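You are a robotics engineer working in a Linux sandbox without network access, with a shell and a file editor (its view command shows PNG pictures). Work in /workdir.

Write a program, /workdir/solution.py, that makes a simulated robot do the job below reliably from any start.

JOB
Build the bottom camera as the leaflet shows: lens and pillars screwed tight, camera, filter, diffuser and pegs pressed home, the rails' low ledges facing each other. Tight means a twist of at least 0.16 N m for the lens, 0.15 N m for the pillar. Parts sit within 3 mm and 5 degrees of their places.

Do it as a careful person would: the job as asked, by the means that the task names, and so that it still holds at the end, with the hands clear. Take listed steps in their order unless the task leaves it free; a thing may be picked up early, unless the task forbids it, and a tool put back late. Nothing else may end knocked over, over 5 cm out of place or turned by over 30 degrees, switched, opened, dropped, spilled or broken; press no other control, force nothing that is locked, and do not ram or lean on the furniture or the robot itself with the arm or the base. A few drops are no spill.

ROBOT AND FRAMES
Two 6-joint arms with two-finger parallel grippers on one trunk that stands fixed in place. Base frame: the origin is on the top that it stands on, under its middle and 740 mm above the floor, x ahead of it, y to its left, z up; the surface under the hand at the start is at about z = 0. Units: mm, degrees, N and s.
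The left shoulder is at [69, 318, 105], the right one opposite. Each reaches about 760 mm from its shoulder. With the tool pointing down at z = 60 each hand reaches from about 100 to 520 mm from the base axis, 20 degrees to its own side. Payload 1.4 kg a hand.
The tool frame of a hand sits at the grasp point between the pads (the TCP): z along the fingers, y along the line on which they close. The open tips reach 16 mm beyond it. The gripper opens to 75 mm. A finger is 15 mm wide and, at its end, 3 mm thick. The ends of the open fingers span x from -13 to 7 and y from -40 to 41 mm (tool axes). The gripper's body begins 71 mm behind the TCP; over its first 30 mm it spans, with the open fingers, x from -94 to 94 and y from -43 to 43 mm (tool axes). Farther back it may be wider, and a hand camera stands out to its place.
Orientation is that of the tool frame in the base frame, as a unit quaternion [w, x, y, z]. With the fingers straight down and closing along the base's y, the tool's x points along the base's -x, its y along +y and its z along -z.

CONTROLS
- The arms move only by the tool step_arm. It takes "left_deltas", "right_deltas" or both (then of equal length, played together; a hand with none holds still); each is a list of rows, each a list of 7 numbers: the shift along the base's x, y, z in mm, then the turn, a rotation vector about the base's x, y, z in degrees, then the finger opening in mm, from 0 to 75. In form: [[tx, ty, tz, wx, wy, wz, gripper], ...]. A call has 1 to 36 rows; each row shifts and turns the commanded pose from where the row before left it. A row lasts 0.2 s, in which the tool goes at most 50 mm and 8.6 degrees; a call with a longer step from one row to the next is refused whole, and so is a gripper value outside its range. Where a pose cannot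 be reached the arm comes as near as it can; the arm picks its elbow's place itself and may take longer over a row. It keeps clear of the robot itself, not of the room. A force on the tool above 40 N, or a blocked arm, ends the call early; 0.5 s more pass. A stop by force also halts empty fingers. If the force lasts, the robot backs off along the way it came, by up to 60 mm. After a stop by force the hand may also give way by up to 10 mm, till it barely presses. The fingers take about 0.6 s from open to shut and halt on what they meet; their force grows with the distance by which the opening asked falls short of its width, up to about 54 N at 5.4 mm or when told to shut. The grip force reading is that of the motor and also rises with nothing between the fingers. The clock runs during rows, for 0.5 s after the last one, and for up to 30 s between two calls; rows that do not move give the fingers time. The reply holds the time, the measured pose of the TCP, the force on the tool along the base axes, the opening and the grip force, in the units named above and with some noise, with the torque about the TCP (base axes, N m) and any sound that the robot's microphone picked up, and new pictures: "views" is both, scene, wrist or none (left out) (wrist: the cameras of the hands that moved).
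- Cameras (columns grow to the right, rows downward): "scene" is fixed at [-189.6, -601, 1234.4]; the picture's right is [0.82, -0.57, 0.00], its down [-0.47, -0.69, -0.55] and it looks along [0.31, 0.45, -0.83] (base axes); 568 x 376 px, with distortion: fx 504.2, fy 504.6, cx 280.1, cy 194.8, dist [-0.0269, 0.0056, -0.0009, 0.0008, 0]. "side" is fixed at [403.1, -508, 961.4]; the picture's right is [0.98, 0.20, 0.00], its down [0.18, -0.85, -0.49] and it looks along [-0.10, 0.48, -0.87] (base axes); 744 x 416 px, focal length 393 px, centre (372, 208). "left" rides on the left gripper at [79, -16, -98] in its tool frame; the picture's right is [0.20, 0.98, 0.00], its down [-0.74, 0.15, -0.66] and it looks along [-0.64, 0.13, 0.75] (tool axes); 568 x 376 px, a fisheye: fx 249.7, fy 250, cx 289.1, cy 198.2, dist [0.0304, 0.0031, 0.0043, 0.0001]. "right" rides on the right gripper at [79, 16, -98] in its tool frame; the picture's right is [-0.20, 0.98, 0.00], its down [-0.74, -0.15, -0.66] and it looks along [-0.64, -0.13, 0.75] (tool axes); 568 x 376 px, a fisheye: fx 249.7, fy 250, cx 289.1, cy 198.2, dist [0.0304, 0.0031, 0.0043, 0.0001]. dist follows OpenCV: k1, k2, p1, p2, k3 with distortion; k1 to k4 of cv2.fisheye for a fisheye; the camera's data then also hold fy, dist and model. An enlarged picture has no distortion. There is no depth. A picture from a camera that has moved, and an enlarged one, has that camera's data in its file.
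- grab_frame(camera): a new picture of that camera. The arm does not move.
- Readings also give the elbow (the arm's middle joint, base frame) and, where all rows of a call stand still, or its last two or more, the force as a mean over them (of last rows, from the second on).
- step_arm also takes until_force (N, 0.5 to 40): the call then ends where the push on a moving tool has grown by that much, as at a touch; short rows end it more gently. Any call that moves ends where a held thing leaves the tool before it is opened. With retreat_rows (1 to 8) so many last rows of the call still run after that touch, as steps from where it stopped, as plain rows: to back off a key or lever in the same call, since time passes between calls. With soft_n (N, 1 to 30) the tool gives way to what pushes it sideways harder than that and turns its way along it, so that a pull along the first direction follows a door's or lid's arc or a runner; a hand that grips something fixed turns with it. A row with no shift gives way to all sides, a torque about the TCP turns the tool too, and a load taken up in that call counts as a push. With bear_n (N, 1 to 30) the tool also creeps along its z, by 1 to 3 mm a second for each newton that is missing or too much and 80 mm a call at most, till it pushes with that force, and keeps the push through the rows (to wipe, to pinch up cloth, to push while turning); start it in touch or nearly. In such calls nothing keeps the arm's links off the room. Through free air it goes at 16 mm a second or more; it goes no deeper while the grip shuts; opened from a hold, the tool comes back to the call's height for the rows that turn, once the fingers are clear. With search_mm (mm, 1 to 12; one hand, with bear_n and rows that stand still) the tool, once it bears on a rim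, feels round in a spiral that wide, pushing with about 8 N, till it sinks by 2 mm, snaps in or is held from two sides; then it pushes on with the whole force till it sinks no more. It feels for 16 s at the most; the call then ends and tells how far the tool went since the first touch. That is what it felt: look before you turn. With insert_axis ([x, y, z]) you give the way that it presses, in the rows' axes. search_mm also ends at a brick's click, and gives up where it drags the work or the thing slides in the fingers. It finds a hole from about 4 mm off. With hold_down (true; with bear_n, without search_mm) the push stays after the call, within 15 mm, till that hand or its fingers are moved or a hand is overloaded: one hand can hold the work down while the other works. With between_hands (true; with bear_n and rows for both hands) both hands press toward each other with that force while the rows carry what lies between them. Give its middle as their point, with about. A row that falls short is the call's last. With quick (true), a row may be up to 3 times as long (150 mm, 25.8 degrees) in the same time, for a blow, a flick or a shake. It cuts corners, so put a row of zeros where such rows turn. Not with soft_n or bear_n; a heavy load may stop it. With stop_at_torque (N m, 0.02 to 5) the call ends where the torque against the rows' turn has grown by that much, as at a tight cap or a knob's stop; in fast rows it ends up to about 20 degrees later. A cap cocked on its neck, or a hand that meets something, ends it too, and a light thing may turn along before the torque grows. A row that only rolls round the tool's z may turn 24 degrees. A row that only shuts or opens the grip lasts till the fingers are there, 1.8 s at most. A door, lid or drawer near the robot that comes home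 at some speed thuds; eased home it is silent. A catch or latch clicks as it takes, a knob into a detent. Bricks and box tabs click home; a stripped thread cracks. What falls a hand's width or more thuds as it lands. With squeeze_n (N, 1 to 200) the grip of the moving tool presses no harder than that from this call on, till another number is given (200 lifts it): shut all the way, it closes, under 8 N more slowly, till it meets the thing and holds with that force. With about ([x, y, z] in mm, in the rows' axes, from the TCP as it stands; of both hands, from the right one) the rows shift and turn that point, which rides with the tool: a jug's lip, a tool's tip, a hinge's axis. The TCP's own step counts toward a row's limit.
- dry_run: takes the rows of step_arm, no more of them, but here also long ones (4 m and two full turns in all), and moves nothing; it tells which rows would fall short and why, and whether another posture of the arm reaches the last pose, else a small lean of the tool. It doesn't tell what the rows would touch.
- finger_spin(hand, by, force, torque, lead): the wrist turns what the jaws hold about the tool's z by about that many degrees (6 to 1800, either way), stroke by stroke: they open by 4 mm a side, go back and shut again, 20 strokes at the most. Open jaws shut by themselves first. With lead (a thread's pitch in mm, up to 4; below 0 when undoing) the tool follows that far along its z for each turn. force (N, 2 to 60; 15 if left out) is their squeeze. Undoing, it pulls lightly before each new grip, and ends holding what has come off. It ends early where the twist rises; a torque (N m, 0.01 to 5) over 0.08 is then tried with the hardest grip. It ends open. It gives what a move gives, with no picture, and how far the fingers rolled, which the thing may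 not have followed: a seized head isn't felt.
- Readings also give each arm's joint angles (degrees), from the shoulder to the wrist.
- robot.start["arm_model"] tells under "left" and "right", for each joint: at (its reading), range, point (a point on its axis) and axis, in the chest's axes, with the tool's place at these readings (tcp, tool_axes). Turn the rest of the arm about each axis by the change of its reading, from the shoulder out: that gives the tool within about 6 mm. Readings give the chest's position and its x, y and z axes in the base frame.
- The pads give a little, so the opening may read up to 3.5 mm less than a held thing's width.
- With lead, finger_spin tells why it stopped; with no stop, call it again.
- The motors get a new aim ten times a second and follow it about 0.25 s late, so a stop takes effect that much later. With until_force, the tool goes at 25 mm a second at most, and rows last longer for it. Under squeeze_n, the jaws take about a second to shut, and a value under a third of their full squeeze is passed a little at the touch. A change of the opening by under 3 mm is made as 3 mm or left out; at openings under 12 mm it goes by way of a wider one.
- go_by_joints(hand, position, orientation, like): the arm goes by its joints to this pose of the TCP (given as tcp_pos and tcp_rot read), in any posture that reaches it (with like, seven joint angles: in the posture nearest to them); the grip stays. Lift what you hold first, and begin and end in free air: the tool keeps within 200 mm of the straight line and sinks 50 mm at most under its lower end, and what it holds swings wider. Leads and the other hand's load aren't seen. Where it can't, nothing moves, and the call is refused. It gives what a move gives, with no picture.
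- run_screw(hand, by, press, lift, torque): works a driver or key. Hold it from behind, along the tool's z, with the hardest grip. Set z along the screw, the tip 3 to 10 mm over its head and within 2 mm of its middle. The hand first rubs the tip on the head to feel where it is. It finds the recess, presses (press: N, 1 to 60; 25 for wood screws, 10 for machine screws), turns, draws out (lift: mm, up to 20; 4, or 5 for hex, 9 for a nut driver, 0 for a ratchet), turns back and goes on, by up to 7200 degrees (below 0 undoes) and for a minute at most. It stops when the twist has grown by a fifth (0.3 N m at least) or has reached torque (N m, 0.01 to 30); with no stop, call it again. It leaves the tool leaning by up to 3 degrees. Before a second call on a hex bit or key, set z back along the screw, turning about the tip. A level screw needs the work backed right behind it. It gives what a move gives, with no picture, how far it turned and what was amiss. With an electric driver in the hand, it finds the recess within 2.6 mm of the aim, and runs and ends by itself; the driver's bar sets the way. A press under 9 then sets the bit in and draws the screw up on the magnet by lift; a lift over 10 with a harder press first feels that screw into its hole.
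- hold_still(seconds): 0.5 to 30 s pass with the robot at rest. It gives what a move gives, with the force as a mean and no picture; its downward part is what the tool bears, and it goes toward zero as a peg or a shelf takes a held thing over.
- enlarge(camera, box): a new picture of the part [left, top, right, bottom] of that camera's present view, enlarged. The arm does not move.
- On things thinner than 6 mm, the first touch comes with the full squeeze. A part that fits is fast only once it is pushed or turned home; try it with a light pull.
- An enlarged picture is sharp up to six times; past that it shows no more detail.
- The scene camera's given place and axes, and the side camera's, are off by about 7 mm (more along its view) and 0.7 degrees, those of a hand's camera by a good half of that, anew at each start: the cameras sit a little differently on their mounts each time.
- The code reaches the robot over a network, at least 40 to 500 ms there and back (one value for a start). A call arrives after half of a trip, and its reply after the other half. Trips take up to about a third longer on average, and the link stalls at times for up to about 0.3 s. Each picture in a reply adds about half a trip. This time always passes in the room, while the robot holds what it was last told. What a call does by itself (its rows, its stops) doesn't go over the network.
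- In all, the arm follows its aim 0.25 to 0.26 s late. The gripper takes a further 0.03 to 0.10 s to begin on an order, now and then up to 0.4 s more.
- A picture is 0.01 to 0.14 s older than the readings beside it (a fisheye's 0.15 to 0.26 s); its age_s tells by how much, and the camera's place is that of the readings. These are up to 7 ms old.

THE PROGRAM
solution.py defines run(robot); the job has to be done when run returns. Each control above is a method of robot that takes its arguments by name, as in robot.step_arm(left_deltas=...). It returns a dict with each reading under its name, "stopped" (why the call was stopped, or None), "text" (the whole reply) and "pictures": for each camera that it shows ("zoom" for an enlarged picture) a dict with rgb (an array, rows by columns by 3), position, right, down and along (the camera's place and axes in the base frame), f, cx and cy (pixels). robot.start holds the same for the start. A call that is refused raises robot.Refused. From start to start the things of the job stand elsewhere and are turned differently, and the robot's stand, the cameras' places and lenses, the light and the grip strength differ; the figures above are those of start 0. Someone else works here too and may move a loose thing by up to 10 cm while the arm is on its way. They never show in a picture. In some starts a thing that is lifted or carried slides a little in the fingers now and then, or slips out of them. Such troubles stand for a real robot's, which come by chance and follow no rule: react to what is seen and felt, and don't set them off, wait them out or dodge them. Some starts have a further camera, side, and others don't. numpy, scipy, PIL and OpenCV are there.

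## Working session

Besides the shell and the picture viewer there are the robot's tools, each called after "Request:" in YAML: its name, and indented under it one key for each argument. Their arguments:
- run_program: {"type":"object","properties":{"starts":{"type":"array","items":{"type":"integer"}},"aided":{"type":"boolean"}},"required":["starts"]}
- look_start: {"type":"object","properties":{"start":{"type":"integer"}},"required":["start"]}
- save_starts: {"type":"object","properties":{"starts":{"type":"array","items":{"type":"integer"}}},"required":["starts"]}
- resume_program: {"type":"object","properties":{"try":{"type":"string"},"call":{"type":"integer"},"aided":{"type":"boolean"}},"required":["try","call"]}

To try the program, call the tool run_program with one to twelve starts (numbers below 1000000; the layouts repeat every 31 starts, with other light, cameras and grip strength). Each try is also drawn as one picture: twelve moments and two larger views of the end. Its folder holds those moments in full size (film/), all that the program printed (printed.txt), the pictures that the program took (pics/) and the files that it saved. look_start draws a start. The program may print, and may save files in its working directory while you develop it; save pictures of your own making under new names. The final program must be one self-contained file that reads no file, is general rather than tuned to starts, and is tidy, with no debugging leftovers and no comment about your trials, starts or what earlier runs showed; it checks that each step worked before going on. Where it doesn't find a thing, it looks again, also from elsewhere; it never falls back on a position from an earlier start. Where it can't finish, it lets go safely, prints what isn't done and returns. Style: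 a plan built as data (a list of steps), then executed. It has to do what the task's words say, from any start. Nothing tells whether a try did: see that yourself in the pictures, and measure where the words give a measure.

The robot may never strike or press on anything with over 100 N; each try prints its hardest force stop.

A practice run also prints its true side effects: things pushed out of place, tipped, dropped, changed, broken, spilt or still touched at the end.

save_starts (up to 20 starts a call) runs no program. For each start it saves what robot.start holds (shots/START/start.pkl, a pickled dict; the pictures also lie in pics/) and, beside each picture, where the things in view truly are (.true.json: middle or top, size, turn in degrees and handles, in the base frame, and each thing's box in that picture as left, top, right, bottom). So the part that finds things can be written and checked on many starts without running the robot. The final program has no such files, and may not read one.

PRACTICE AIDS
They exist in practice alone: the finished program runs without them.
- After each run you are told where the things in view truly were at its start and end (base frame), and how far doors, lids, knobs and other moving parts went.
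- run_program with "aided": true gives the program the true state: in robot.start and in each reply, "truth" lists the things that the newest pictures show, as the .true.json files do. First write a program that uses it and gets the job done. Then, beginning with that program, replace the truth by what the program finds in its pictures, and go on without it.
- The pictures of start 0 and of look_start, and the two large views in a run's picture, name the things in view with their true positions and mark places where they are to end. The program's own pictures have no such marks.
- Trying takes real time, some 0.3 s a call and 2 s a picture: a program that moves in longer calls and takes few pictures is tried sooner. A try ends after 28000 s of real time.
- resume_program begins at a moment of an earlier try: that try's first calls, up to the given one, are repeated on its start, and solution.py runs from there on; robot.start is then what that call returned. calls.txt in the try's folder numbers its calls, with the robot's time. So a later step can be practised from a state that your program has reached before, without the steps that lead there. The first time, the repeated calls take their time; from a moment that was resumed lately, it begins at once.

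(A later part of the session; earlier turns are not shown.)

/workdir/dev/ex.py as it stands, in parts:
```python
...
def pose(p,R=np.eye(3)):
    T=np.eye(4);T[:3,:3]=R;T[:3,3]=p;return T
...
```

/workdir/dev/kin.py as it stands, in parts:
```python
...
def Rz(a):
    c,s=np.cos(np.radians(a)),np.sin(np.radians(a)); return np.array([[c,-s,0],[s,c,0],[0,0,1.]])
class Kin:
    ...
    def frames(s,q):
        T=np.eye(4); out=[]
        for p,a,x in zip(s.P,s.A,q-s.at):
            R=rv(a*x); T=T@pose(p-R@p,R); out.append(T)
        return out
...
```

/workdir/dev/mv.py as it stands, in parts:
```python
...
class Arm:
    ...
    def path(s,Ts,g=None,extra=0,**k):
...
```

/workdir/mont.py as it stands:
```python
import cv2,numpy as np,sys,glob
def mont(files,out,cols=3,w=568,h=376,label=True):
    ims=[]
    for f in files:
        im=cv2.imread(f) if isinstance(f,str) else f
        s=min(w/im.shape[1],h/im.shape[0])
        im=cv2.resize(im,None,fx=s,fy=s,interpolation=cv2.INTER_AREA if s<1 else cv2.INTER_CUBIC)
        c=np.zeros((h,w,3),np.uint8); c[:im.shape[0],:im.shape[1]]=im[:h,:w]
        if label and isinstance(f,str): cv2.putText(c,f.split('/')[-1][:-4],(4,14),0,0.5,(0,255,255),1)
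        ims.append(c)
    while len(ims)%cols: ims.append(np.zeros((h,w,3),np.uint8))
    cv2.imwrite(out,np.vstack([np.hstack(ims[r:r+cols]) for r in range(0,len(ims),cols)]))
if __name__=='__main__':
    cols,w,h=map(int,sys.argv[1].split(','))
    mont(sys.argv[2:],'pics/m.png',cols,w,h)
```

```bash
cd /workdir; D=$(ls -d runs/*start0 | tail -1); echo $D; head -14 $D/log.txt; grep -c . $D/log.txt; grep STOP runs/005*/log.txt; ls $D/pics | grep png | tr '\n' ' ' | cut -c1-600
```

```text
runs/005_start0
gbj [-3.4   0.8   4.2   0.73  0.46 -0.09] None
gbj [-0.9   0.1   1.6   0.29  0.36 -0.51] None
left 1 [-0.07 -0.56  0.92 -0.4  -0.24 -0.77] [44.1 -7.5 98.2 78.4 88.1 27.9] [-1.7, 2.2, -3.2]
left 2 [ 0.21  0.43 -0.92  1.01  0.85 -1.08] [ 20.  -21.2 108.9  75.   73.1  92.3] [1.0, -0.5, 2.7]
left 3 [-0.41  0.19 -0.63  0.73 -0.57  1.08] [ 33.2 -30.3 131.   47.2  81.2 -58.8] [2.6, 0.2, 2.1]
left 4 [-0.08 -0.53  0.94 -0.48 -0.69 -0.74] [ 56.2 -24.2 113.7  79.3 110.3  30. ] [0.5, 2.2, -3.2]
left 5 [ 0.07 -0.57  0.84  1.    0.69 -1.23] [ 16.2  -5.2 100.1  61.3  76.2  67.5] [-2.8, 0.3, -2.8]
left 6 [ 0.12 -0.67  1.04 -0.36  0.5   0.7 ] [   9.9    4.8   92.1   81.1   68.6 -108.4] [-3.2, -0.1, -2.9]
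left 7 [ 0.39 -0.79 -0.47  0.28  1.   -0.93] [-11.8  15.2 108.1  64.9  52.4  80.3] [0.1, 0.3, 2.3]
left 8 [-0.14  1.    0.63 -0.29 -0.73  1.06] [ 54.    0.6 102.   69.5  95.    9.6] [-0.1, 1.2, -2.9]
left 9 [ 0.37 -0.4   0.69 -0.34  0.67 -0.97] [17.3  8.6 99.4 71.  74.7 75.8] [-3.5, 1.1, -2.5]
left 10 [-0.3  -0.59  0.49 -0.57  0.63 -1.06] [21.  10.  88.9 81.4 73.9 83.9] [-3.2, 1.5, -1.7]
left 11 [-0.05  0.87 -1.07  1.06 -0.54  1.35] [ 42.  -11.9 109.2  57.4 103.7 -92.7] [2.7, -2.1, 2.4]
left 12 [ 0.44  0.29 -0.86 -0.6   0.93 -0.71] [  6.  -23.4 111.   84.3  58.4 101.4] [1.9, -0.2, 2.6]
92
000_left.png 000_right.png 000_scene.png 000_side.png 006_left.png 007_zoom.png 008_left.png 010_zoom.png 011_left.png 013_zoom.png 014_left.png 015_zoom.png 016_left.png 018_zoom.png 019_left.png 021_zoom.png 022_left.png 024_zoom.png 025_left.png 026_zoom.png 027_zoom.png 029_zoom.png 030_left.png 031_zoom.png 032_left.png 034_zoom.png 035_left.png 037_zoom.png 038_left.png 040_zoom.png 041_left.png 042_zoom.png 043_left.png 045_zoom.png 046_left.png 047_zoom.png 048_left.png 050_zoom.png 051_zoom.png 052_zoom.png 053_left.png 055_zoom.png 056_left.png 058_zoom.png 059_left.png 060_zoom.png 
```

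```bash
cd /workdir; cat > /tmp/t.py <<'EOF'
import sys; sys.path.insert(0,'/workdir/dev'); sys.path.insert(0,'/workdir')
from mv import *
from mont import mont
ims=[]
for d in ('005_start0','005_start7'):
    st,rec=pickle.load(open(f'runs/{d}/rec.pkl','rb'))
    print(sum(r[3] for r in rec),{n:(round(np.mean([r[3] for r in rec if r[0]==n]),2)) for n in('step_arm','enlarge')},os.path.getmtime(f'runs/{d}/rec.pkl'))
    last=None
    for n,k,r,t in rec:
        if n=='cmd': last=(k['hand'],r['C'])
        if n=='enlarge' and k['camera'] in('scene','side'):
            p=r['pictures']['zoom']; im=np.ascontiguousarray(p['rgb'][:,:,::-1])
            for ax,c in ((0,(0,0,255)),(1,(0,255,0)),(2,(255,0,0))):
                X=np.array([last[1][:3,3],last[1][:3,3]+last[1][:3,ax]*50])-p['position']
                uv=np.c_[p['cx']+p['f']*(X@p['right'])/(X@p['along']),p['cy']+p['f']*(X@p['down'])/(X@p['along'])].astype(int)
                cv2.line(im,tuple(uv[0]),tuple(uv[1]),c,1)
            h,w=im.shape[:2]; ims.append(im[:,w//2-200:w//2+200])
mont(ims[:20],'pics/m.png',5,360,340)
EOF
python3 /tmp/t.py
```

```text
309.0524001121521 {'step_arm': np.float64(2.33), 'enlarge': np.float64(0.77)} 1798263606.7455823
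312.1292185783386 {'step_arm': np.float64(2.29), 'enlarge': np.float64(0.83)} 1798263608.0375824
```

View /workdir/pics/m.png

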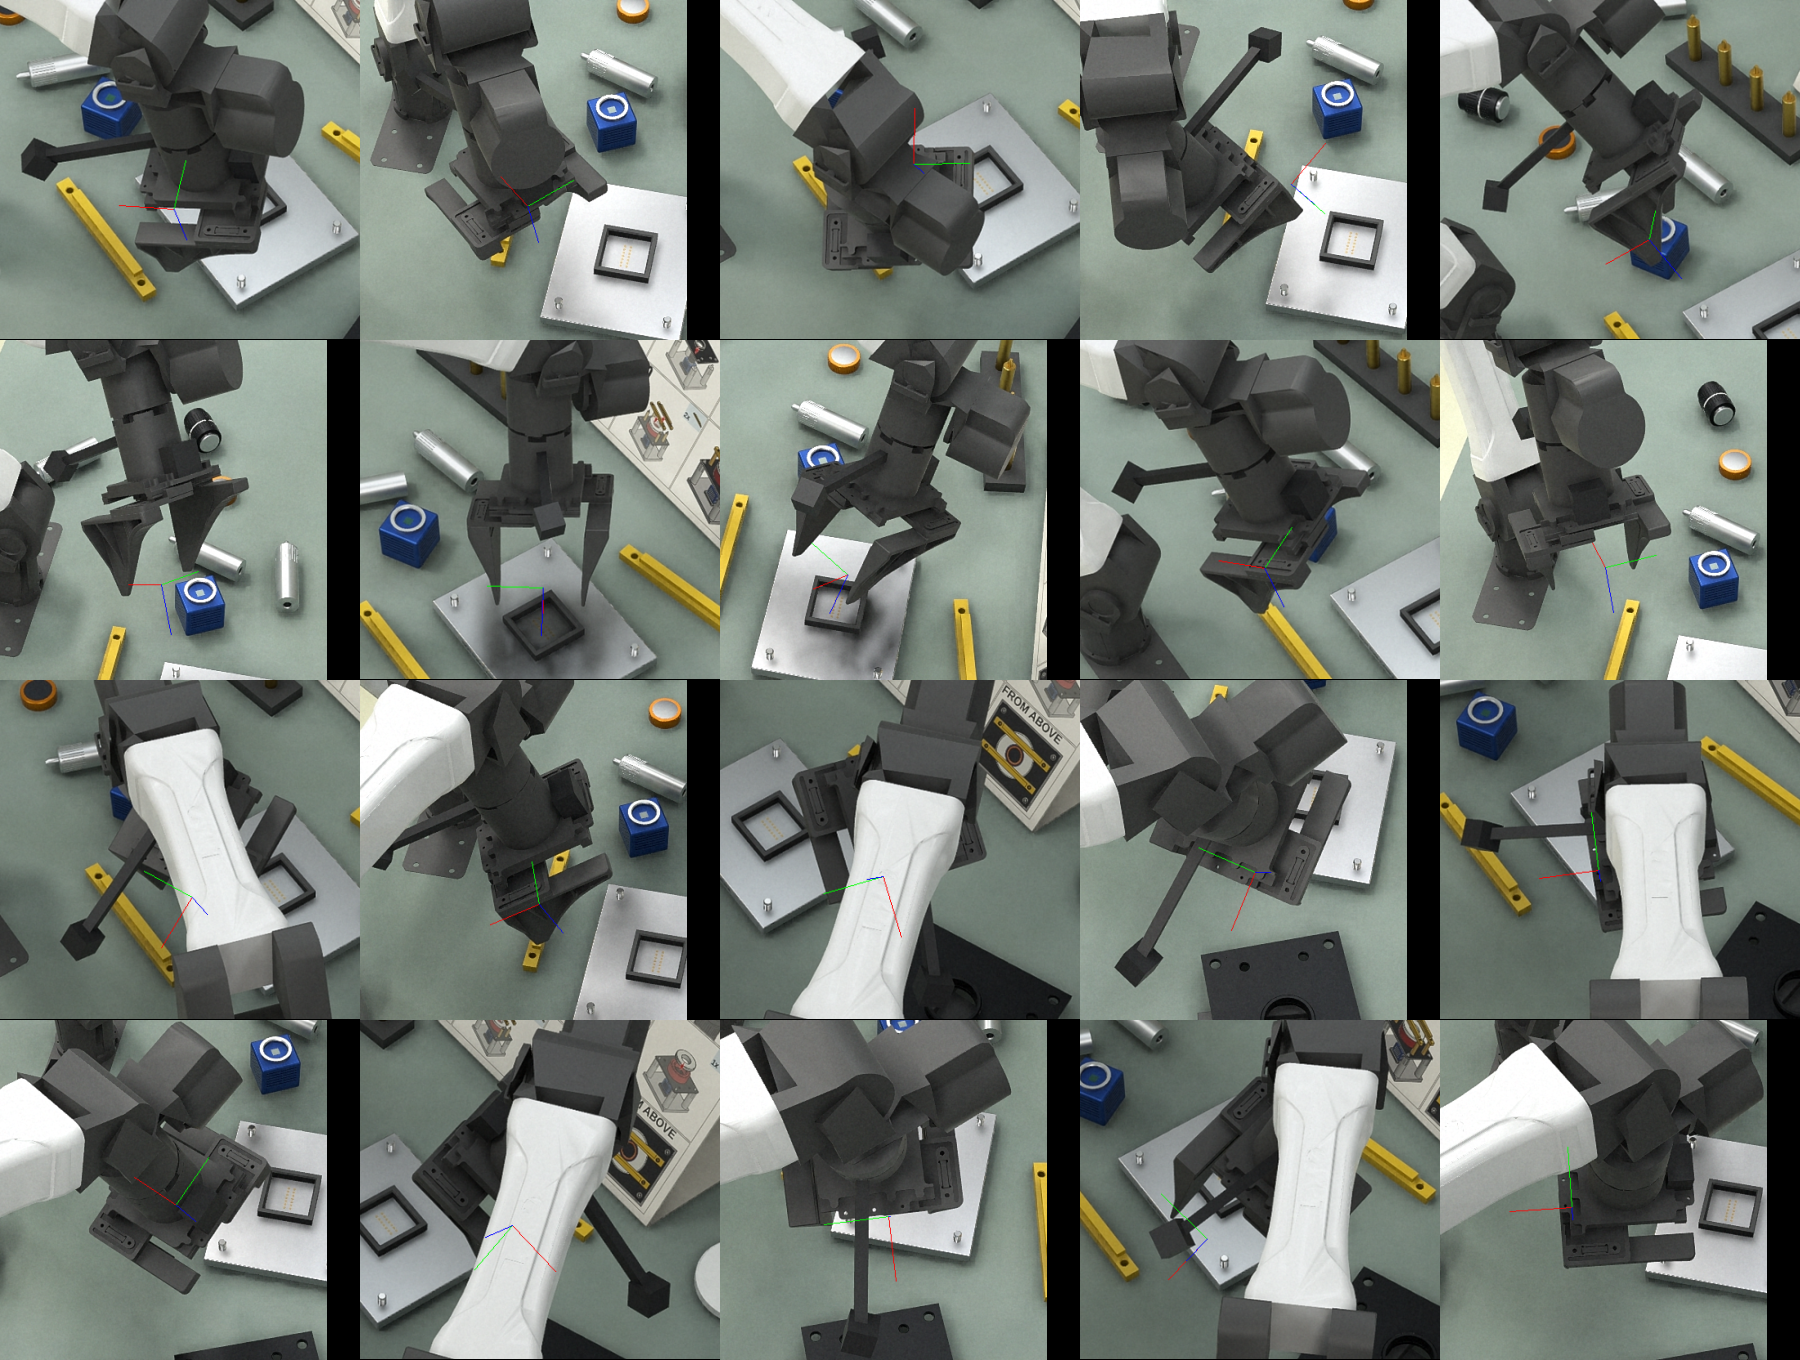

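```bash
cd /workdir; cat > /tmp/t.py <<'EOF'
import sys; sys.path.insert(0,'/workdir/dev'); sys.path.insert(0,'/workdir')
from mv import *
from mont import mont
ims=[]
st,rec=pickle.load(open(f'runs/005_start0/rec.pkl','rb'))
Z=[r['pictures']['zoom'] for n,k,r,t in rec if n=='enlarge' and k['camera'] in('left','right')]
for i in (0,3,8,20,30,50): ims.append(Z[i]['rgb'][:,:,::-1]); print(Z[i]['f'],Z[i]['rgb'].shape)
mont(ims,'pics/m.png',3,568,568)
EOF
python3 /tmp/t.py
```

```text
478.5 (568, 568, 3)
496.8 (568, 568, 3)
296.5 (568, 568, 3)
283.7 (568, 568, 3)
387.2 (568, 568, 3)
355.6 (568, 568, 3)
```

View /workdir/pics/m.png

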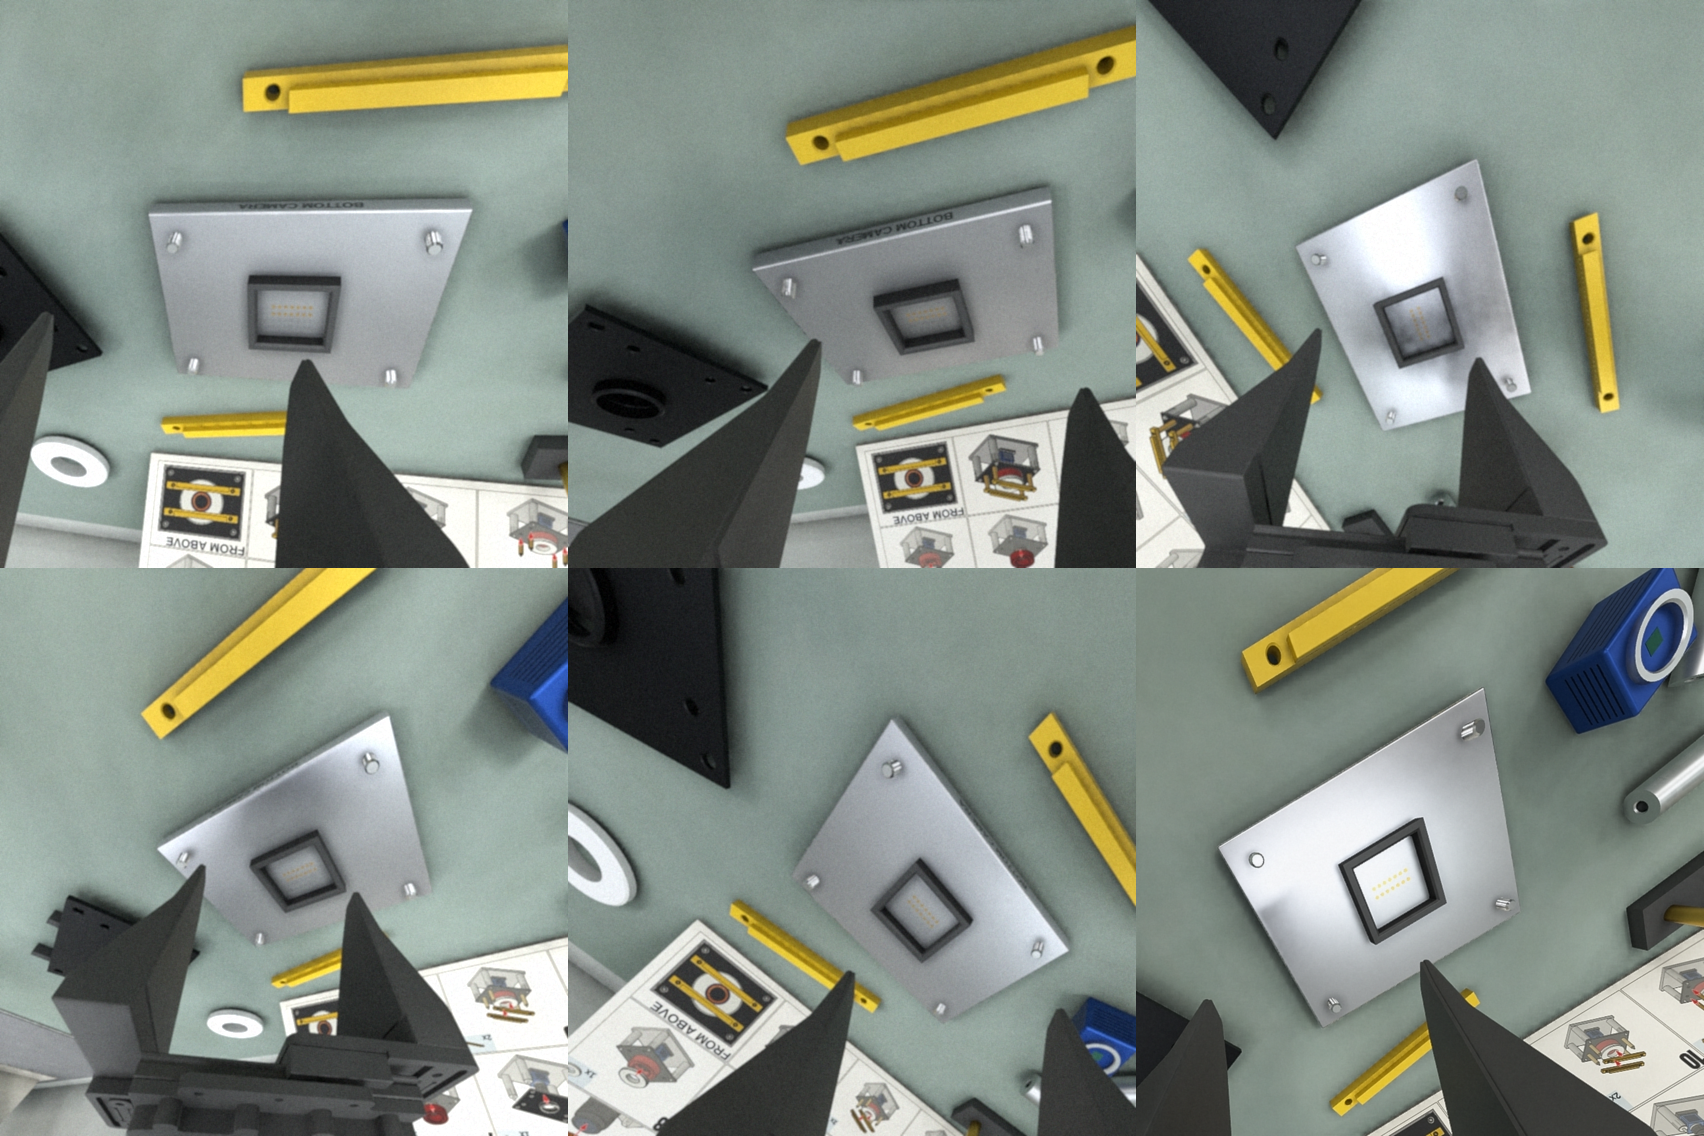

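```bash
cd /workdir; cat > dev/vis.py <<'EOF'
from mv import *
from scipy.optimize import least_squares
inv=np.linalg.inv
def xf(T,X): return X@T[:3,:3].T+T[:3,3]
class View:
    def __init__(s,p):
        s.p=p; s.rgb=p['rgb']; s.T=pose(p['position'],np.array([p['right'],p['down'],p['along']]).T)
        u,_,vt=np.linalg.svd(s.T[:3,:3]); s.T[:3,:3]=u@vt
        s.f=np.array([p['f'],p.get('fy',p['f'])]); s.c=np.array([p['cx'],p['cy']]); s.model=p.get('model'); s.k=p.get('dist')
        s.H,s.W=s.rgb.shape[:2]; s._im=None
    @property
    def im(s):
        if s._im is None: s._im=cv2.GaussianBlur(s.rgb.astype(np.float32),(0,0),0.7)
        return s._im
    def px(s,X):
        if s.model=='fisheye':
            r=np.hypot(X[...,0],X[...,1])+1e-9; th=np.arctan2(r,X[...,2]); t=th*th;k=s.k
            return X[...,:2]*(th*(1+t*(k[0]+t*(k[1]+t*(k[2]+t*k[3]))))/r)[...,None]*s.f+s.c
        x=X[...,:2]/np.maximum(X[...,2:],1e-3)
        if s.model=='radial':
            k=s.k; r2=(x*x).sum(-1,keepdims=True); a,b=x[...,:1],x[...,1:]
            x=x*(1+r2*(k[0]+r2*(k[1]+r2*k[4])))+np.concatenate([2*k[2]*a*b+k[3]*(r2+2*a*a),k[2]*(r2+2*b*b)+2*k[3]*a*b],-1)
        return x*s.f+s.c
PIX0=0.0
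class Shape:
    def __init__(s): s.solids=[]; s.P=[]; s.D=[]; s.cyls=[]; s.tag=[]; s.cur=0
    def line(s,a,b,n):
        a,b=np.array(a,float),np.array(b,float); t=((np.arange(n)+.5)/n*.9+.05)[:,None]
        s.P.append(a+(b-a)*t); s.D.append(np.tile((b-a)/np.linalg.norm(b-a),(n,1))); s.tag+=[s.cur]*n
    def circle(s,x,y,z,r,n=32):
        a=(np.arange(n)+.5)*2*np.pi/n; c,sn=np.cos(a),np.sin(a)
        s.P.append(np.c_[x+r*c,y+r*sn,z+0*a]); s.D.append(np.c_[-sn,c,0*a]); s.tag+=[s.cur]*n
    def rect(s,x0,x1,y0,y1,z,nx,ny):
        for y in(y0,y1): s.line((x0,y,z),(x1,y,z),nx)
        for x in(x0,x1): s.line((x,y0,z),(x,y1,z),ny)
    def box(s,lo,hi,nx=0,ny=0,nz=0,bottom=True):
        s.solids.append(('box',np.array(lo,float),np.array(hi,float)))
        if nx:
            s.rect(lo[0],hi[0],lo[1],hi[1],hi[2],nx,ny)
            if bottom: s.rect(lo[0],hi[0],lo[1],hi[1],lo[2],nx,ny)
        if nz:
            for x in(lo[0],hi[0]):
                for y in(lo[1],hi[1]): s.line((x,y,lo[2]),(x,y,hi[2]),nz)
    def cyl(s,x,y,r,z0,z1,n=0,nz=0,ri=0,bottom=True,top=True):
        s.solids.append(('cyl',x,y,r,z0,z1,ri))
        for z,use in((z0,bottom),(z1,top)):
            if n and use:
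                s.circle(x,y,z,r,n)
                if ri: s.circle(x,y,z,ri,n)
        if nz: s.cyls.append((x,y,r,z0,z1,nz,s.cur))
    def edges(s,eye):
        P,D,G=list(s.P),list(s.D),list(s.tag)
        for x,y,r,z0,z1,n,tag in s.cyls:
            v=eye[:2]-(x,y); d=max(np.linalg.norm(v),r*1.001); a0=np.arctan2(v[1],v[0]); da=np.arccos(r/d)
            z=z0+(z1-z0)*((np.arange(n)+.5)/n*.9+.05)
            for a in(a0-da,a0+da):
                P.append(np.c_[x+r*np.cos(a)+0*z,y+r*np.sin(a)+0*z,z]); D.append(np.tile([0,0,1.],(n,1))); G+=[tag]*n
        return np.vstack(P),np.vstack(D),np.array(G)
    def hidden(s,eye,P,shrink=.15):
        d=P-eye; d=np.where(np.abs(d)<1e-9,1e-9,d); out=np.zeros(len(P),bool)
        for o in s.solids:
            if o[0]=='box':
                a,b=(o[1]+shrink-eye)/d,(o[2]-shrink-eye)/d
                t0,t1=np.minimum(a,b).max(1),np.maximum(a,b).min(1)
                out|=np.maximum(t0,0)<np.minimum(t1,1)
            else:
                _,x,y,r,z0,z1,ri=o; e=eye[:2]-(x,y); A=(d[:,:2]**2).sum(1); B=d[:,:2]@e
                a,b=(z0+shrink-eye[2])/d[:,2],(z1-shrink-eye[2])/d[:,2]
                q=np.sqrt(np.maximum(B*B-A*(e@e-(r-shrink)**2),0))
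                t0=np.maximum(np.maximum(np.minimum(a,b),(-B-q)/A),0); t1=np.minimum(np.minimum(np.maximum(a,b),(-B+q)/A),1)
                hit=t0<t1
                if ri:
                    q=np.sqrt(np.maximum(B*B-A*(e@e-(ri+shrink)**2),0)); hit&=(t0<(-B-q)/A)|(t1>(-B+q)/A)
                out|=hit
        return out
def profiles(v,uv,n,L):
    o=np.arange(-L-1,L+2,dtype=np.float32); t=np.c_[-n[:,1],n[:,0]]; acc=0
    for k in(-1.5,0,1.5):
        m=((uv+k*t)[:,None,:]+o[None,:,None]*n[:,None,:]-PIX0).astype(np.float32)
        acc=acc+cv2.remap(v.im,m[...,0],m[...,1],cv2.INTER_LINEAR,borderMode=cv2.BORDER_REPLICATE)
    g=(acc[:,2:]-acc[:,:-2])/6; l=g.mean(-1,keepdims=True)
    return np.sqrt(l[...,0]**2+3*((g-l)**2).sum(-1))
def peaks(G,L,K=3,thr=1.5):
    c=G[:,1:-1]; pk=(c>=G[:,:-2])&(c>G[:,2:])&(c>thr)
    off=np.arange(-L+1,L)+.5*(G[:,:-2]-G[:,2:])/np.minimum(G[:,:-2]-2*c+G[:,2:],-1e-6)
    sc=np.where(pk,c,0); i=np.argsort(-sc,1)[:,:K]; r=np.arange(len(G))[:,None]
    return np.where(sc[r,i]>0,off[r,i],1e3),sc[r,i]
def step(T,d): return T@pose(d[:3],rv(d[3:]))
def observe(v,sh,T,L,mask=None):
    eye=inv(T)[:3,3]; P,D,tag=sh.edges(eye); X=xf(T,P); uv=v.px(X); t=v.px(X+.1*D@T[:3,:3].T)-uv
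    tl=np.linalg.norm(t,axis=1); n=np.c_[t[:,1],-t[:,0]]/(tl[:,None]+1e-12)
    ok=~sh.hidden(eye,P)&(X[:,2]>15)&(uv[:,0]>3)&(uv[:,0]<v.W-4)&(uv[:,1]>3)&(uv[:,1]<v.H-4)
    if mask is not None: ok&=~mask(X)
    i=np.flatnonzero(ok)
    if len(i)<5: return None
    G=profiles(v,uv[i],n[i],L)
    return i,P[i],uv[i],n[i],G
def jac(v,T,P,uv,n):
    return np.stack([((v.px(xf(step(T,e*.01),P))-uv)*n).sum(1)/.01 for e in np.eye(6)],1)
def refine(v,sh,T,sig,Ls=(12,6,3,3),mask=None,rng=np.random.default_rng(0)):
    T0=T; W0=np.diag(1/np.array(sig,float)**2)
    for L in Ls:
        o=observe(v,sh,T,L,mask)
        if o is None: return T,0,None
        i,P,uv,n,G=o; off,sc=peaks(G,L); J=jac(v,T,P,uv,n)
        E=inv(T0)@T; d0=np.r_[E[:3,3],vr(E[:3,:3])]; d=np.zeros(6)
        for c in np.geomspace(L,max(1,L/4),5):
            r=off-(J@d)[:,None]; w=np.minimum(sc/6,1)/(1+(r/c*2)**2)**2; k=w.argmax(1); a=np.arange(len(k)); w=w[a,k]/c**2*2; y=off[a,k]
            H=J.T@(J*w[:,None]); d=np.linalg.solve(H+W0,J.T@(w*y)-W0@d0)
        T=step(T,d)
    r=y-J@d
    return T,float(np.mean(np.abs(r)<.8)),(i,uv+n*y[:,None],n,np.abs(r)<1,H)
def search(v,sh,T,sig,K=6000,mask=None,rng=np.random.default_rng(0),blur=3,top=6):
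    eye=inv(T)[:3,3]; P,D,_=sh.edges(eye); ok=~sh.hidden(eye,P); P,D=P[ok],D[ok]
    k=max(1,len(P)//120); P,D=P[::k],D[::k]
    gx,gy=cv2.Sobel(v.im,-1,1,0)/8,cv2.Sobel(v.im,-1,0,1)/8; maps=[]
    for a in np.arange(8)*np.pi/8:
        g=gx*np.cos(a)+gy*np.sin(a); g2=-gx*np.sin(a)+gy*np.cos(a)
        f=lambda g:np.sqrt(g.mean(-1)**2+3*((g-g.mean(-1,keepdims=True))**2).sum(-1))
        m=np.clip((f(g)-f(g2)-1)/4,0,1).astype(np.float32); m=cv2.GaussianBlur(cv2.dilate(m,np.ones((3,3))),(0,0),blur); m[[0,-1]]=0; m[:,[0,-1]]=0; maps.append(m)
    maps=np.array(maps); c=np.zeros((1,6)); sig=np.array(sig,float)
    for sc in(1,.35,.15):
        d=c[rng.integers(len(c),size=K)]+rng.normal(size=(K,6))*sig*sc; d[:len(c)]=c
        R=T[:3,:3]@Rot.from_rotvec(d[:,3:],degrees=True).as_matrix(); X=P@R.transpose(0,2,1)+xf(T,d[:,:3])[:,None]
        uv=v.px(X); t=v.px(X+.1*D@R.transpose(0,2,1))-uv; b=np.round((np.arctan2(t[...,1],t[...,0])+np.pi/2)/np.pi*8).astype(int)%8
        s=maps[b,np.clip(uv[...,1].round(),0,v.H-1).astype(int),np.clip(uv[...,0].round(),0,v.W-1).astype(int)].mean(1)
        c=d[np.argsort(-s)[:40]]; K=2000
    return [step(T,x) for x in c[:top]]
def draw(v,sh,T,im=None,col=(0,0,255),k=1):
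    if im is None: im=cv2.resize(np.ascontiguousarray(v.rgb[:,:,::-1]),None,fx=k,fy=k,interpolation=cv2.INTER_CUBIC)
    eye=inv(T)[:3,3]; P,D,_=sh.edges(eye); P=P[~sh.hidden(eye,P)]; X=xf(T,P)
    for u in v.px(X[X[:,2]>10]):
        if np.abs(u).max()<5000: cv2.circle(im,tuple((((u-PIX0+.5)*k-.5)*16).astype(int)),12,col,-1,cv2.LINE_AA,4)
    return im
def shapefit(make,p0,obs,free,Ls=(6,4,3,3),sig=[50,50,50,20,20,20]):
    """obs: list of [view,T]; alternates pose refinement and joint Gauss-Newton on shape parameters"""
    p=dict(p0)
    for L in Ls:
        for it in range(2):
            sh=make(**p); A=np.eye(len(free))*1e-1; b=np.zeros(len(free))
            for o in obs:
                v,T=o[:2]; T,q,info=refine(v,sh,T,sig,(L,)); o[1]=T
                if info is None: continue
                i,y,n,inl,_=info; eye=inv(T)[:3,3]; P=sh.edges(eye)[0][i]; uv=v.px(xf(T,P)); r=((y-uv)*n).sum(1)
                w=1/(1+(r/(L/3))**2)**2; J=jac(v,T,P,uv,n)
                Jp=np.stack([((v.px(xf(T,make(**{**p,k:p[k]+.01}).edges(eye)[0][i]))-uv)*n).sum(1)/.01 for k in free],1)
                Hi=inv(J.T@(J*w[:,None])+np.eye(6)*1e-4); Jr=Jp-J@(Hi@(J.T@(Jp*w[:,None])))
                A+=Jr.T@(Jr*w[:,None]); b+=Jr.T@(w*r)
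            for k,d in zip(free,np.linalg.solve(A,b)): p[k]+=d
    return p,np.sqrt(np.diag(inv(A)))*.5
def base_shape(h=12,sx=72,sy=54,sr=4,sh=26,o=28.5,i=22.5,oh=20,L=88,W=70):
    s=Shape(); s.box((-L,-W,0),(L,W,h),24,20,0)
    for a in(-1,1):
        for b in(-1,1): s.cyl(a*sx,b*sy,sr,h,sh,10,3,bottom=False)
        s.box((min(a*i,a*o),-o,h),(max(a*i,a*o),o,oh)); s.box((-o,min(a*i,a*o),h),(o,max(a*i,a*o),oh))
    for r in(o,i):
        for z in(h,oh): s.rect(-r,r,-r,r,z,8,8)
    return s
EOF
cat > /tmp/t.py <<'EOF'
import sys; sys.path.insert(0,'/workdir/dev'); sys.path.insert(0,'/workdir')
from vis import *
from mont import mont
sh=base_shape(); allobs={}
for d in ('005_start0','005_start7'):
    st,rec=pickle.load(open(f'runs/{d}/rec.pkl','rb'))
    t=[t for t in st['truth'] if t['name']=='camera base'][0]; B=pose([*t['centre'][:2],0],Rz(t['yaw']))
    obs=[]
    for j,(n,k,r,_) in enumerate(rec):
        if n=='enlarge' and k['camera'] in('left','right'):
            v=View(r['pictures']['zoom']); T=inv(v.T)@B
            best=max((refine(v,sh,c,[20,20,20,6,6,6],(8,4,3)) for c in search(v,sh,T,[12,12,6,3,3,3],top=3)),key=lambda x:x[1])
            obs.append([v,best[0],best[1],k['camera'],rec[j-1][2],rec[j+1][2]['C'],B])
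    print(np.array([o[2] for o in obs]))
    allobs[d]=(st,obs)
obs=[o for d in allobs for o in allobs[d][1] if o[2]>.4]
p,s=shapefit(base_shape,dict(h=12,sx=72,sy=54,sr=4,sh=26,o=28.5,i=22.5,oh=20,L=88,W=70),obs[::2],['h','sx','sy','sr','sh','o','i','oh','W'])
print({k:round(float(x),2) for k,x in p.items()},s)
pickle.dump(allobs,open('/tmp/obs.pkl','wb'))
sh=base_shape(**p)
mont([draw(o[0],sh,o[1]) for o in obs[::2][::12][:6]],'pics/m.png',3,568,568)
EOF
time python3 /tmp/t.py
```

```text
[0.62 0.57 0.63 0.69 0.79 0.56 0.7  0.59 0.77 0.71 0.66 0.34 0.57 0.47 0.84 0.66 0.58 0.68 0.71 0.33 0.66 0.46 0.55 0.57 0.6  0.79 0.65 0.82 0.46 0.49 0.69 0.71 0.81 0.66 0.65 0.62 0.62 0.52 0.65
 0.55 0.56 0.68 0.63 0.54 0.69 0.46 0.71 0.81 0.64 0.56 0.76 0.64 0.66 0.6  0.74 0.57 0.69 0.56 0.72 0.73 0.65 0.7  0.64 0.65 0.63 0.68 0.65 0.73 0.68 0.65 0.59 0.7  0.53 0.71 0.67 0.58 0.56 0.62
 0.6  0.59 0.65 0.68 0.58 0.59 0.41 0.83 0.53 0.76 0.51 0.62]
[0.63 0.6  0.76 0.5  0.7  0.66 0.76 0.54 0.67 0.68 0.73 0.76 0.64 0.55 0.54 0.71 0.66 0.54 0.61 0.71 0.28 0.72 0.64 0.59 0.5  0.62 0.77 0.69 0.72 0.51 0.59 0.68 0.71 0.65 0.72 0.71 0.65 0.62 0.59
 0.65 0.67 0.63 0.54 0.58 0.62 0.56 0.61 0.6  0.62 0.61 0.7  0.63 0.64 0.58 0.56 0.71 0.56 0.6  0.65 0.57 0.54 0.69 0.64 0.58 0.68 0.66 0.61 0.5  0.63 0.66 0.7  0.61 0.63 0.57 0.73 0.7  0.6  0.67
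 0.59 0.56 0.6  0.54 0.69 0.63 0.56 0.58 0.6  0.78 0.66 0.71]
{'h': 11.13, 'sx': 72.09, 'sy': 53.89, 'sr': 3.3, 'sh': 23.91, 'o': 28.14, 'i': 22.78, 'oh': 20.98, 'L': 88.0, 'W': 69.83} [0.02 0.01 0.01 0.01 0.02 0.01 0.01 0.02 0.01]
real	3m15.807s
user	2m29.240s
sys	0m46.545s
```

View /workdir/pics/m.png

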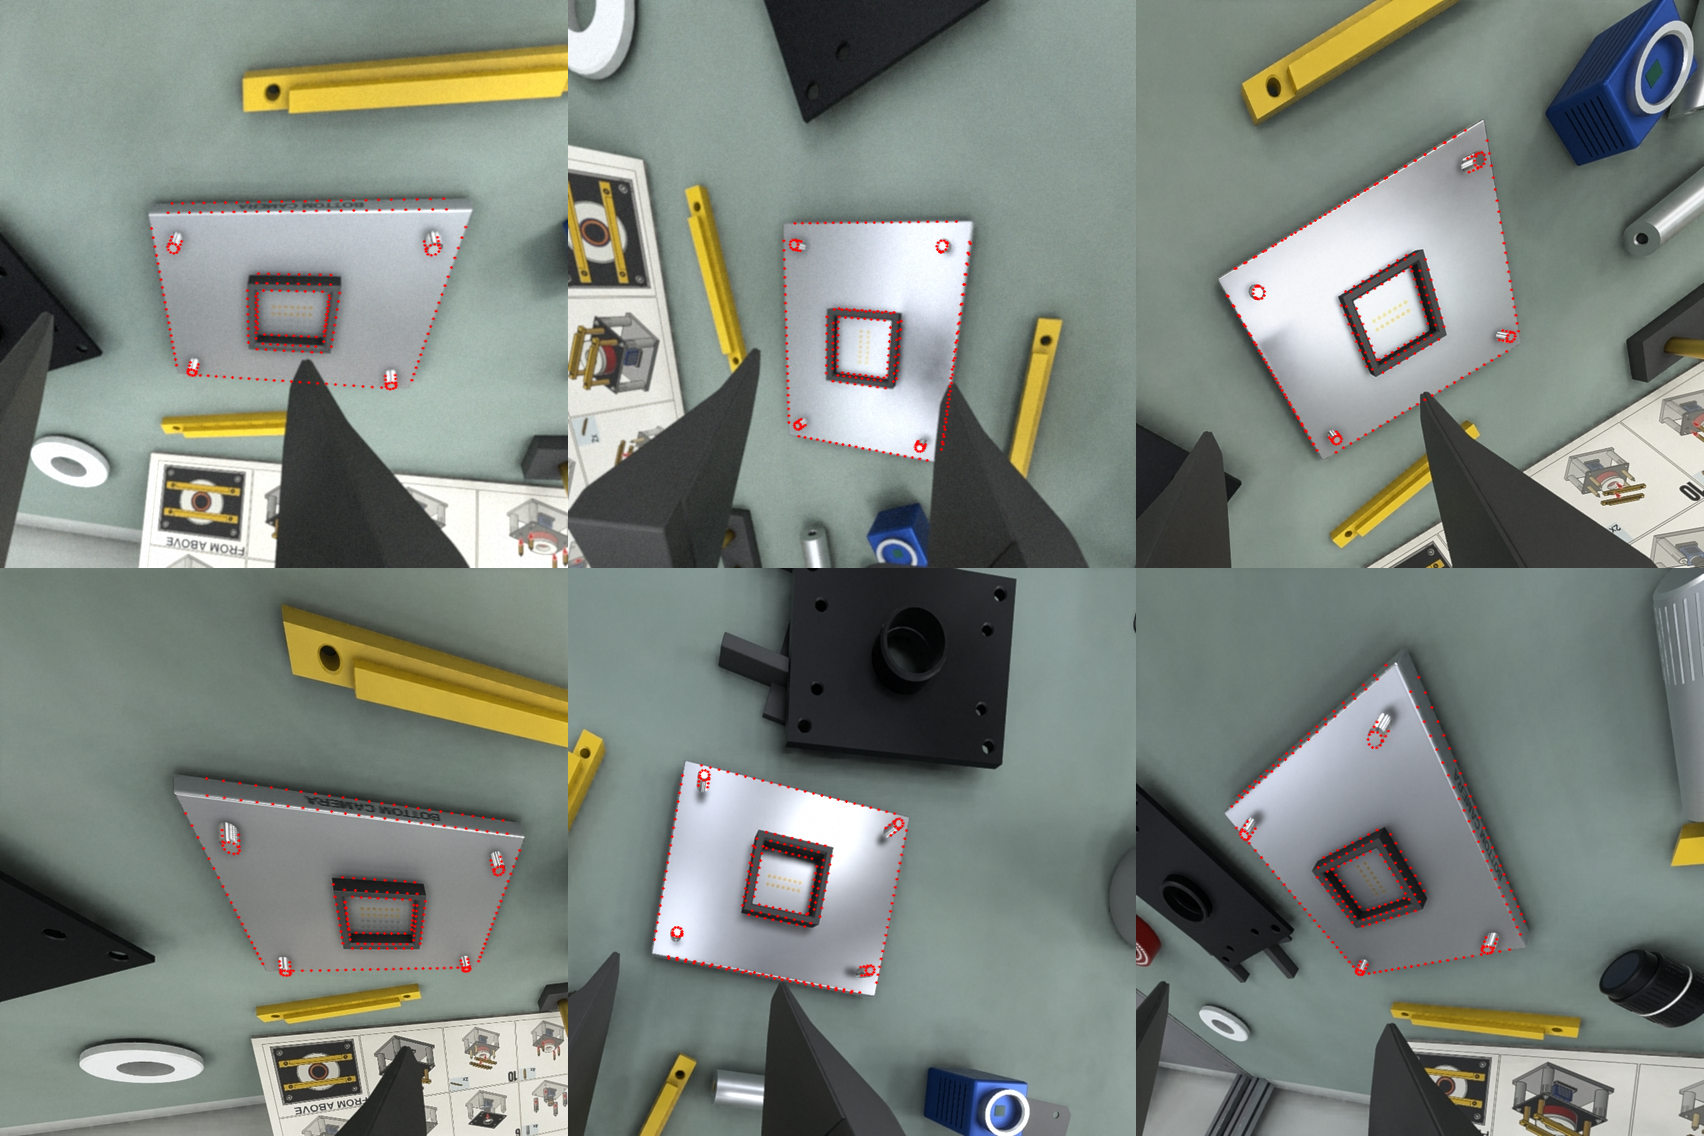

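```bash
cd /workdir; cat > dev/calan.py <<'EOF'
import sys; sys.path.insert(0,'/workdir/dev'); sys.path.insert(0,'/workdir')
from vis import *
allobs=pickle.load(open('/tmp/obs.pkl','rb'))
sh=base_shape(h=11.5,sx=72,sy=54,sr=3.5,sh=25,o=28.2,i=22.7,oh=21.5)
data={}
for d,(st,obs) in allobs.items():
    for h in('left','right'):
        K=Kin(st['arm_model'][h],np.array([0,0,105.])); D=[]
        for o in obs:
            if o[3]!=h: continue
            T,q,info=refine(o[0],sh,o[1],[20,20,20,6,6,6],(4,3,3))
            if q<.5: continue
            M=tcp(o[4],h); D.append(dict(T=T,H=info[4],q=K.ik(M),M=M,dq=K.ik(o[5])-K.ik(M),cam=o[0].T,B=o[6],f=o[4][h+'_force']))
        data[d,h]=(K,D)
        E=np.array([err(x['B']@inv(x['T']),x['cam']) for x in D]); print(d,h,len(D),E.mean(0),E.std(0))
pickle.dump(data,open('/tmp/cal.pkl','wb'))
EOF
python3 dev/calan.py; cat > dev/cal2.py <<'EOF'
import sys; sys.path.insert(0,'/workdir/dev'); sys.path.insert(0,'/workdir')
from vis import *
data=pickle.load(open('/tmp/cal.pkl','rb'))
def grav(K,q):
    F=K.frames(q); cs=[(K.P[1]+K.P[2])/2,(K.P[2]+K.P[3])/2,K.P[3]+[0,0,-30],xf(K.T0,K.Wt),xf(K.T0,np.array([-44,0,-90.]))]; ms=[1.2,1.0,.45,.4,.75]
    t=np.zeros(6)
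    for j in range(6):
        a=F[j][:3,:3]@K.A[j]; o=xf(F[j],K.P[j])
        for l,(c,m) in enumerate(zip(cs,ms),1):
            if l>=j: t[j]+=a@np.cross(xf(F[l],c)-o,[0,0,-9.81*m])/1000
    return t
for key,(K,D) in data.items():
    cam0=inv(D[0]['M'])@D[0]['cam']
    for x in D: x['g']=grav(K,x['q']); x['L']=np.linalg.cholesky(inv(inv(x['H'])*4+np.diag([.2,.2,.2,.05,.05,.05])**2)).T
    def model(p,x,use):
        q=x['q']+p[:6]
        if 'g' in use: q=q+p[18:24]*x['g']
        if 'b' in use: q=q+p[24:30]*np.tanh(x['g']/.05)
        if 'd' in use: q=q+p[30:36]*x['dq']
        if 's' in use: q=q+p[36:42]*np.radians(x['q']-K.at)
        if 'c' in use: q=q+p[42:48]*np.sin(np.radians(x['q']))+p[48:54]*np.cos(np.radians(x['q']))
        return K.fk(q)@step(cam0,p[6:12])
    def res(p,use,raw=False):
        out=[]
        for x in D:
            E=inv(x['T'])@inv(model(p,x,use))@step(x['B'],p[12:18]); e=np.r_[E[:3,3],vr(E[:3,:3])]
            out.append(e if raw else x['L']@e)
        return np.array(out) if raw else np.r_[np.ravel(out),p[:12]/5,p[12:18]/[1,1,.3,.1,.1,.5],p[18:]/3]
    print(key)
    for use in('','g','gd','gbd','gbdsc'):
        r=least_squares(res,np.zeros(54),args=(use,),loss='soft_l1',max_nfev=12); p=r.x; e=res(p,use,True)
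        print(' ',use.ljust(6),round(r.cost),'mad',np.median(np.abs(e),0)*1.48,'off',p[:6],'cam',p[6:12])
        if len(use)>2: print('        ',p[12:18],'g',p[18:24],'b',p[24:30],'d',p[30:36],*(['s',p[36:42],'\n         c',p[42:]] if 's' in use else []))
EOF
time python3 dev/cal2.py
```

```text
005_start0 left 41 [-13.7   -0.81   7.51  -1.92  -3.67  -1.51] [6.16 5.49 6.1  1.89 1.9  0.44]
005_start0 right 44 [ 3.12  2.55 -8.36 -2.13 -0.71  0.26] [4.07 3.94 5.08 0.4  0.5  0.44]
005_start7 left 44 [-11.55  -5.99   0.41  -2.33  -4.14   0.07] [5.68 4.61 5.13 1.61 1.15 0.31]
005_start7 right 45 [-10.44   7.17  -0.3    0.84  -1.4   -4.09] [5.85 5.77 3.53 1.77 0.91 0.36]
('005_start0', 'left')
         1005 mad [4.04 3.14 2.74 0.67 0.53 0.24] off [ 1.36 -1.64  0.92 -3.32 -1.01 -2.22] cam [ 1.15  1.09 -5.16 -0.44 -0.4  -0.13]
  g      723 mad [3.36 1.46 1.06 0.66 0.87 0.33] off [ 1.35 -2.62 -1.25 -3.85 -1.53 -2.77] cam [ 1.76  0.9  -7.67 -0.08 -0.16 -0.57]
  gd     1320 mad [5.88 3.64 3.35 0.67 0.85 0.45] off [ 1.19 -1.71 -0.18 -0.57 -1.02 -0.82] cam [ 0.31 -0.14 -1.04  0.2  -0.41  0.01]
  gbd    1542 mad [5.39 3.63 2.78 1.5  0.85 0.39] off [ 1.29 -0.77 -0.1  -0.39 -1.01 -0.34] cam [ 0.12 -0.1  -0.36  0.07 -0.18  0.02]
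         [ 0.02  0.51  0.02 -0.98  0.57 -0.14] g [ 0.    0.04 -0.2   0.1   0.39 -0.  ] b [-0.   -0.77 -0.1   0.19  0.74 -0.  ] d [ 0.11  0.29 -0.08 -0.33 -0.56  0.07]
  gbdsc  860 mad [3.24 1.27 1.3  0.82 1.33 1.23] off [ 0.07 -0.99 -0.07 -0.5  -0.5  -0.74] cam [ 0.25 -0.28 -0.94  0.38 -0.4   0.1 ]
         [ 0.34  0.91 -0.06 -1.09  0.82 -1.08] g [ 0.    0.19 -0.04  0.04  0.58 -0.  ] b [-0.   -0.99 -0.07 -0.03  0.2  -0.  ] d [-0.11  0.01  0.02  0.15  0.07  0.13] s [ 0.88  1.07  0.25 -1.13 -1.12 -0.61] 
         c [ 0.66  0.67 -0.11 -0.92 -0.79  0.41 -0.34 -0.86 -0.26  0.92  1.03  0.58]
('005_start0', 'right')
         311 mad [0.93 1.09 0.77 0.27 0.26 0.21] off [-0.25  0.64  0.41  0.44  0.79 -0.75] cam [-0.24  1.5   6.36  0.32 -0.24  0.59]
  g      338 mad [0.69 1.01 0.53 0.26 0.3  0.22] off [-0.19  1.4   0.5   0.4   0.85 -0.89] cam [-0.36  2.87  5.19  0.35 -0.29  0.75]
  gd     855 mad [3.35 1.54 1.82 0.52 0.79 0.26] off [-0.19  0.74  0.02 -0.42  1.04 -0.36] cam [-0.05  0.26  0.53 -0.49  0.09 -0.15]
  gbd    391 mad [1.43 1.   0.85 0.63 0.54 0.22] off [-0.18  0.81  0.19  0.29  0.83 -0.87] cam [-0.47  1.82  3.32 -0.07 -0.3   0.66]
         [ 0.44 -0.37  0.25 -0.78  0.5  -0.55] g [-0.   -0.04 -0.04 -0.29 -1.49  0.  ] b [0.   0.81 0.19 0.08 0.18 0.01] d [-0.47 -0.05 -0.02 -0.07  0.08 -0.04]
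  gbdsc  412 mad [0.75 0.9  1.01 0.77 0.56 0.23] off [-0.11  0.36  0.1  -0.02  0.59 -0.72] cam [-0.38  1.33  1.85 -0.28 -0.19  0.42]
         [ 0.06 -0.11  0.13 -0.53  0.68 -0.44] g [ 0.    0.07  0.01  0.08 -0.2   0.  ] b [-0.    0.36  0.1   0.03  0.02  0.01] d [-0.43 -0.04 -0.01 -0.05 -0.14 -0.07] s [-0.11 -0.37  0.24  0.53  0.47  0.14] 
         c [ 0.04 -0.21  0.08  0.15  0.26 -0.17  0.03  0.21 -0.11 -0.5  -0.42 -0.06]
('005_start7', 'left')
         393 mad [0.88 0.91 0.98 0.39 0.36 0.44] off [ 0.57 -0.34  0.18 -5.44 -0.07  0.28] cam [-0.26  1.83  0.31  0.15  0.44  0.44]
  g      1120 mad [2.42 2.39 2.14 0.38 0.84 0.46] off [ 1.9  -2.13 -0.3  -2.67  0.19 -0.22] cam [ 0.14  0.61 -1.16  0.07  0.46  0.34]
  gd     989 mad [2.55 3.16 2.2  0.5  0.67 0.52] off [ 1.7  -1.6  -0.27 -2.33 -0.22 -0.06] cam [ 0.01  0.51 -0.57  0.02  0.31  0.32]
  gbd    1014 mad [2.74 2.89 1.3  0.58 0.77 0.47] off [ 1.58 -0.74 -0.15 -1.73 -0.24 -0.01] cam [ 0.02  0.01 -0.11 -0.29  0.41  0.33]
         [-0.7   0.    0.19 -0.79 -1.84 -1.18] g [ 0.    0.22 -0.1  -0.31  0.52 -0.  ] b [-0.   -0.76 -0.15  0.17  0.67 -0.  ] d [-0.13  0.07 -0.   -0.18 -0.04  0.26]
  gbdsc  712 mad [1.85 1.48 1.23 0.54 1.14 0.89] off [ 0.24 -0.82  0.22 -1.34 -0.03  0.14] cam [ 0.05  0.47  0.26 -0.32  0.53  0.02]
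         [-1.02  0.55  0.16 -0.72 -1.63 -1.25] g [ 0.    0.09 -0.03 -0.59  0.3  -0.  ] b [-0.   -0.02  0.21  0.03  0.14 -0.01] d [-0.23  0.03  0.04  0.05 -0.02  0.46] s [ 0.84  0.78  0.08 -0.41 -0.55 -0.18] 
         c [ 0.55  0.72  0.11 -1.4  -0.05  0.19 -0.03 -0.84 -0.1   0.05  0.55 -0.2 ]
('005_start7', 'right')
         461 mad [0.9  1.34 1.18 0.34 0.36 0.23] off [ 1.34  0.74 -0.8  -0.82  2.23  3.3 ] cam [ 1.12  1.61 -0.38 -0.86 -0.53  0.91]
  g      409 mad [0.93 1.11 0.93 0.31 0.38 0.32] off [ 1.35 -0.83 -0.05 -0.87  2.23  3.15] cam [ 0.96  0.89  0.17 -0.86 -0.57  1.12]
  gd     230 mad [0.67 0.6  0.7  0.25 0.23 0.17] off [ 1.01  0.33 -1.41 -1.2   2.23  3.57] cam [ 1.18  0.82  2.32 -0.7  -0.41  0.67]
  gbd    457 mad [1.2  1.21 0.91 0.39 0.39 0.42] off [ 1.48 -0.43 -0.03 -0.42  2.4   3.09] cam [ 0.82  0.62  0.21 -0.84 -0.62  1.35]
         [-0.65 -0.39  0.07  0.23 -0.69  0.7 ] g [ 0.    0.12 -0.03 -0.03  0.72  0.  ] b [-0.   -0.43 -0.03 -0.24  0.1   0.01] d [-0.23  0.05  0.04  0.05  0.02  0.03]
  gbdsc  434 mad [0.95 0.84 1.3  0.5  0.6  0.41] off [ 0.6  -0.23  0.01 -0.28  1.46  2.26] cam [ 0.31  0.13  0.12 -0.98 -0.6   1.63]
         [-0.3   0.04  0.06  0.2  -0.54  1.5 ] g [-0.    0.09 -0.02 -0.06  0.15 -0.  ] b [ 0.   -0.23  0.01 -0.22 -0.05 -0.  ] d [-0.23  0.01  0.01  0.08  0.1   0.26] s [ 0.56  0.31  0.11 -0.   -0.25 -0.02] 
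         c [ 0.44  0.19  0.09 -0.22  1.22 -0.01  0.31 -0.29 -0.1   0.    0.23  0.54]
real	2m59.034s
user	3m19.287s
sys	0m0.092s
```

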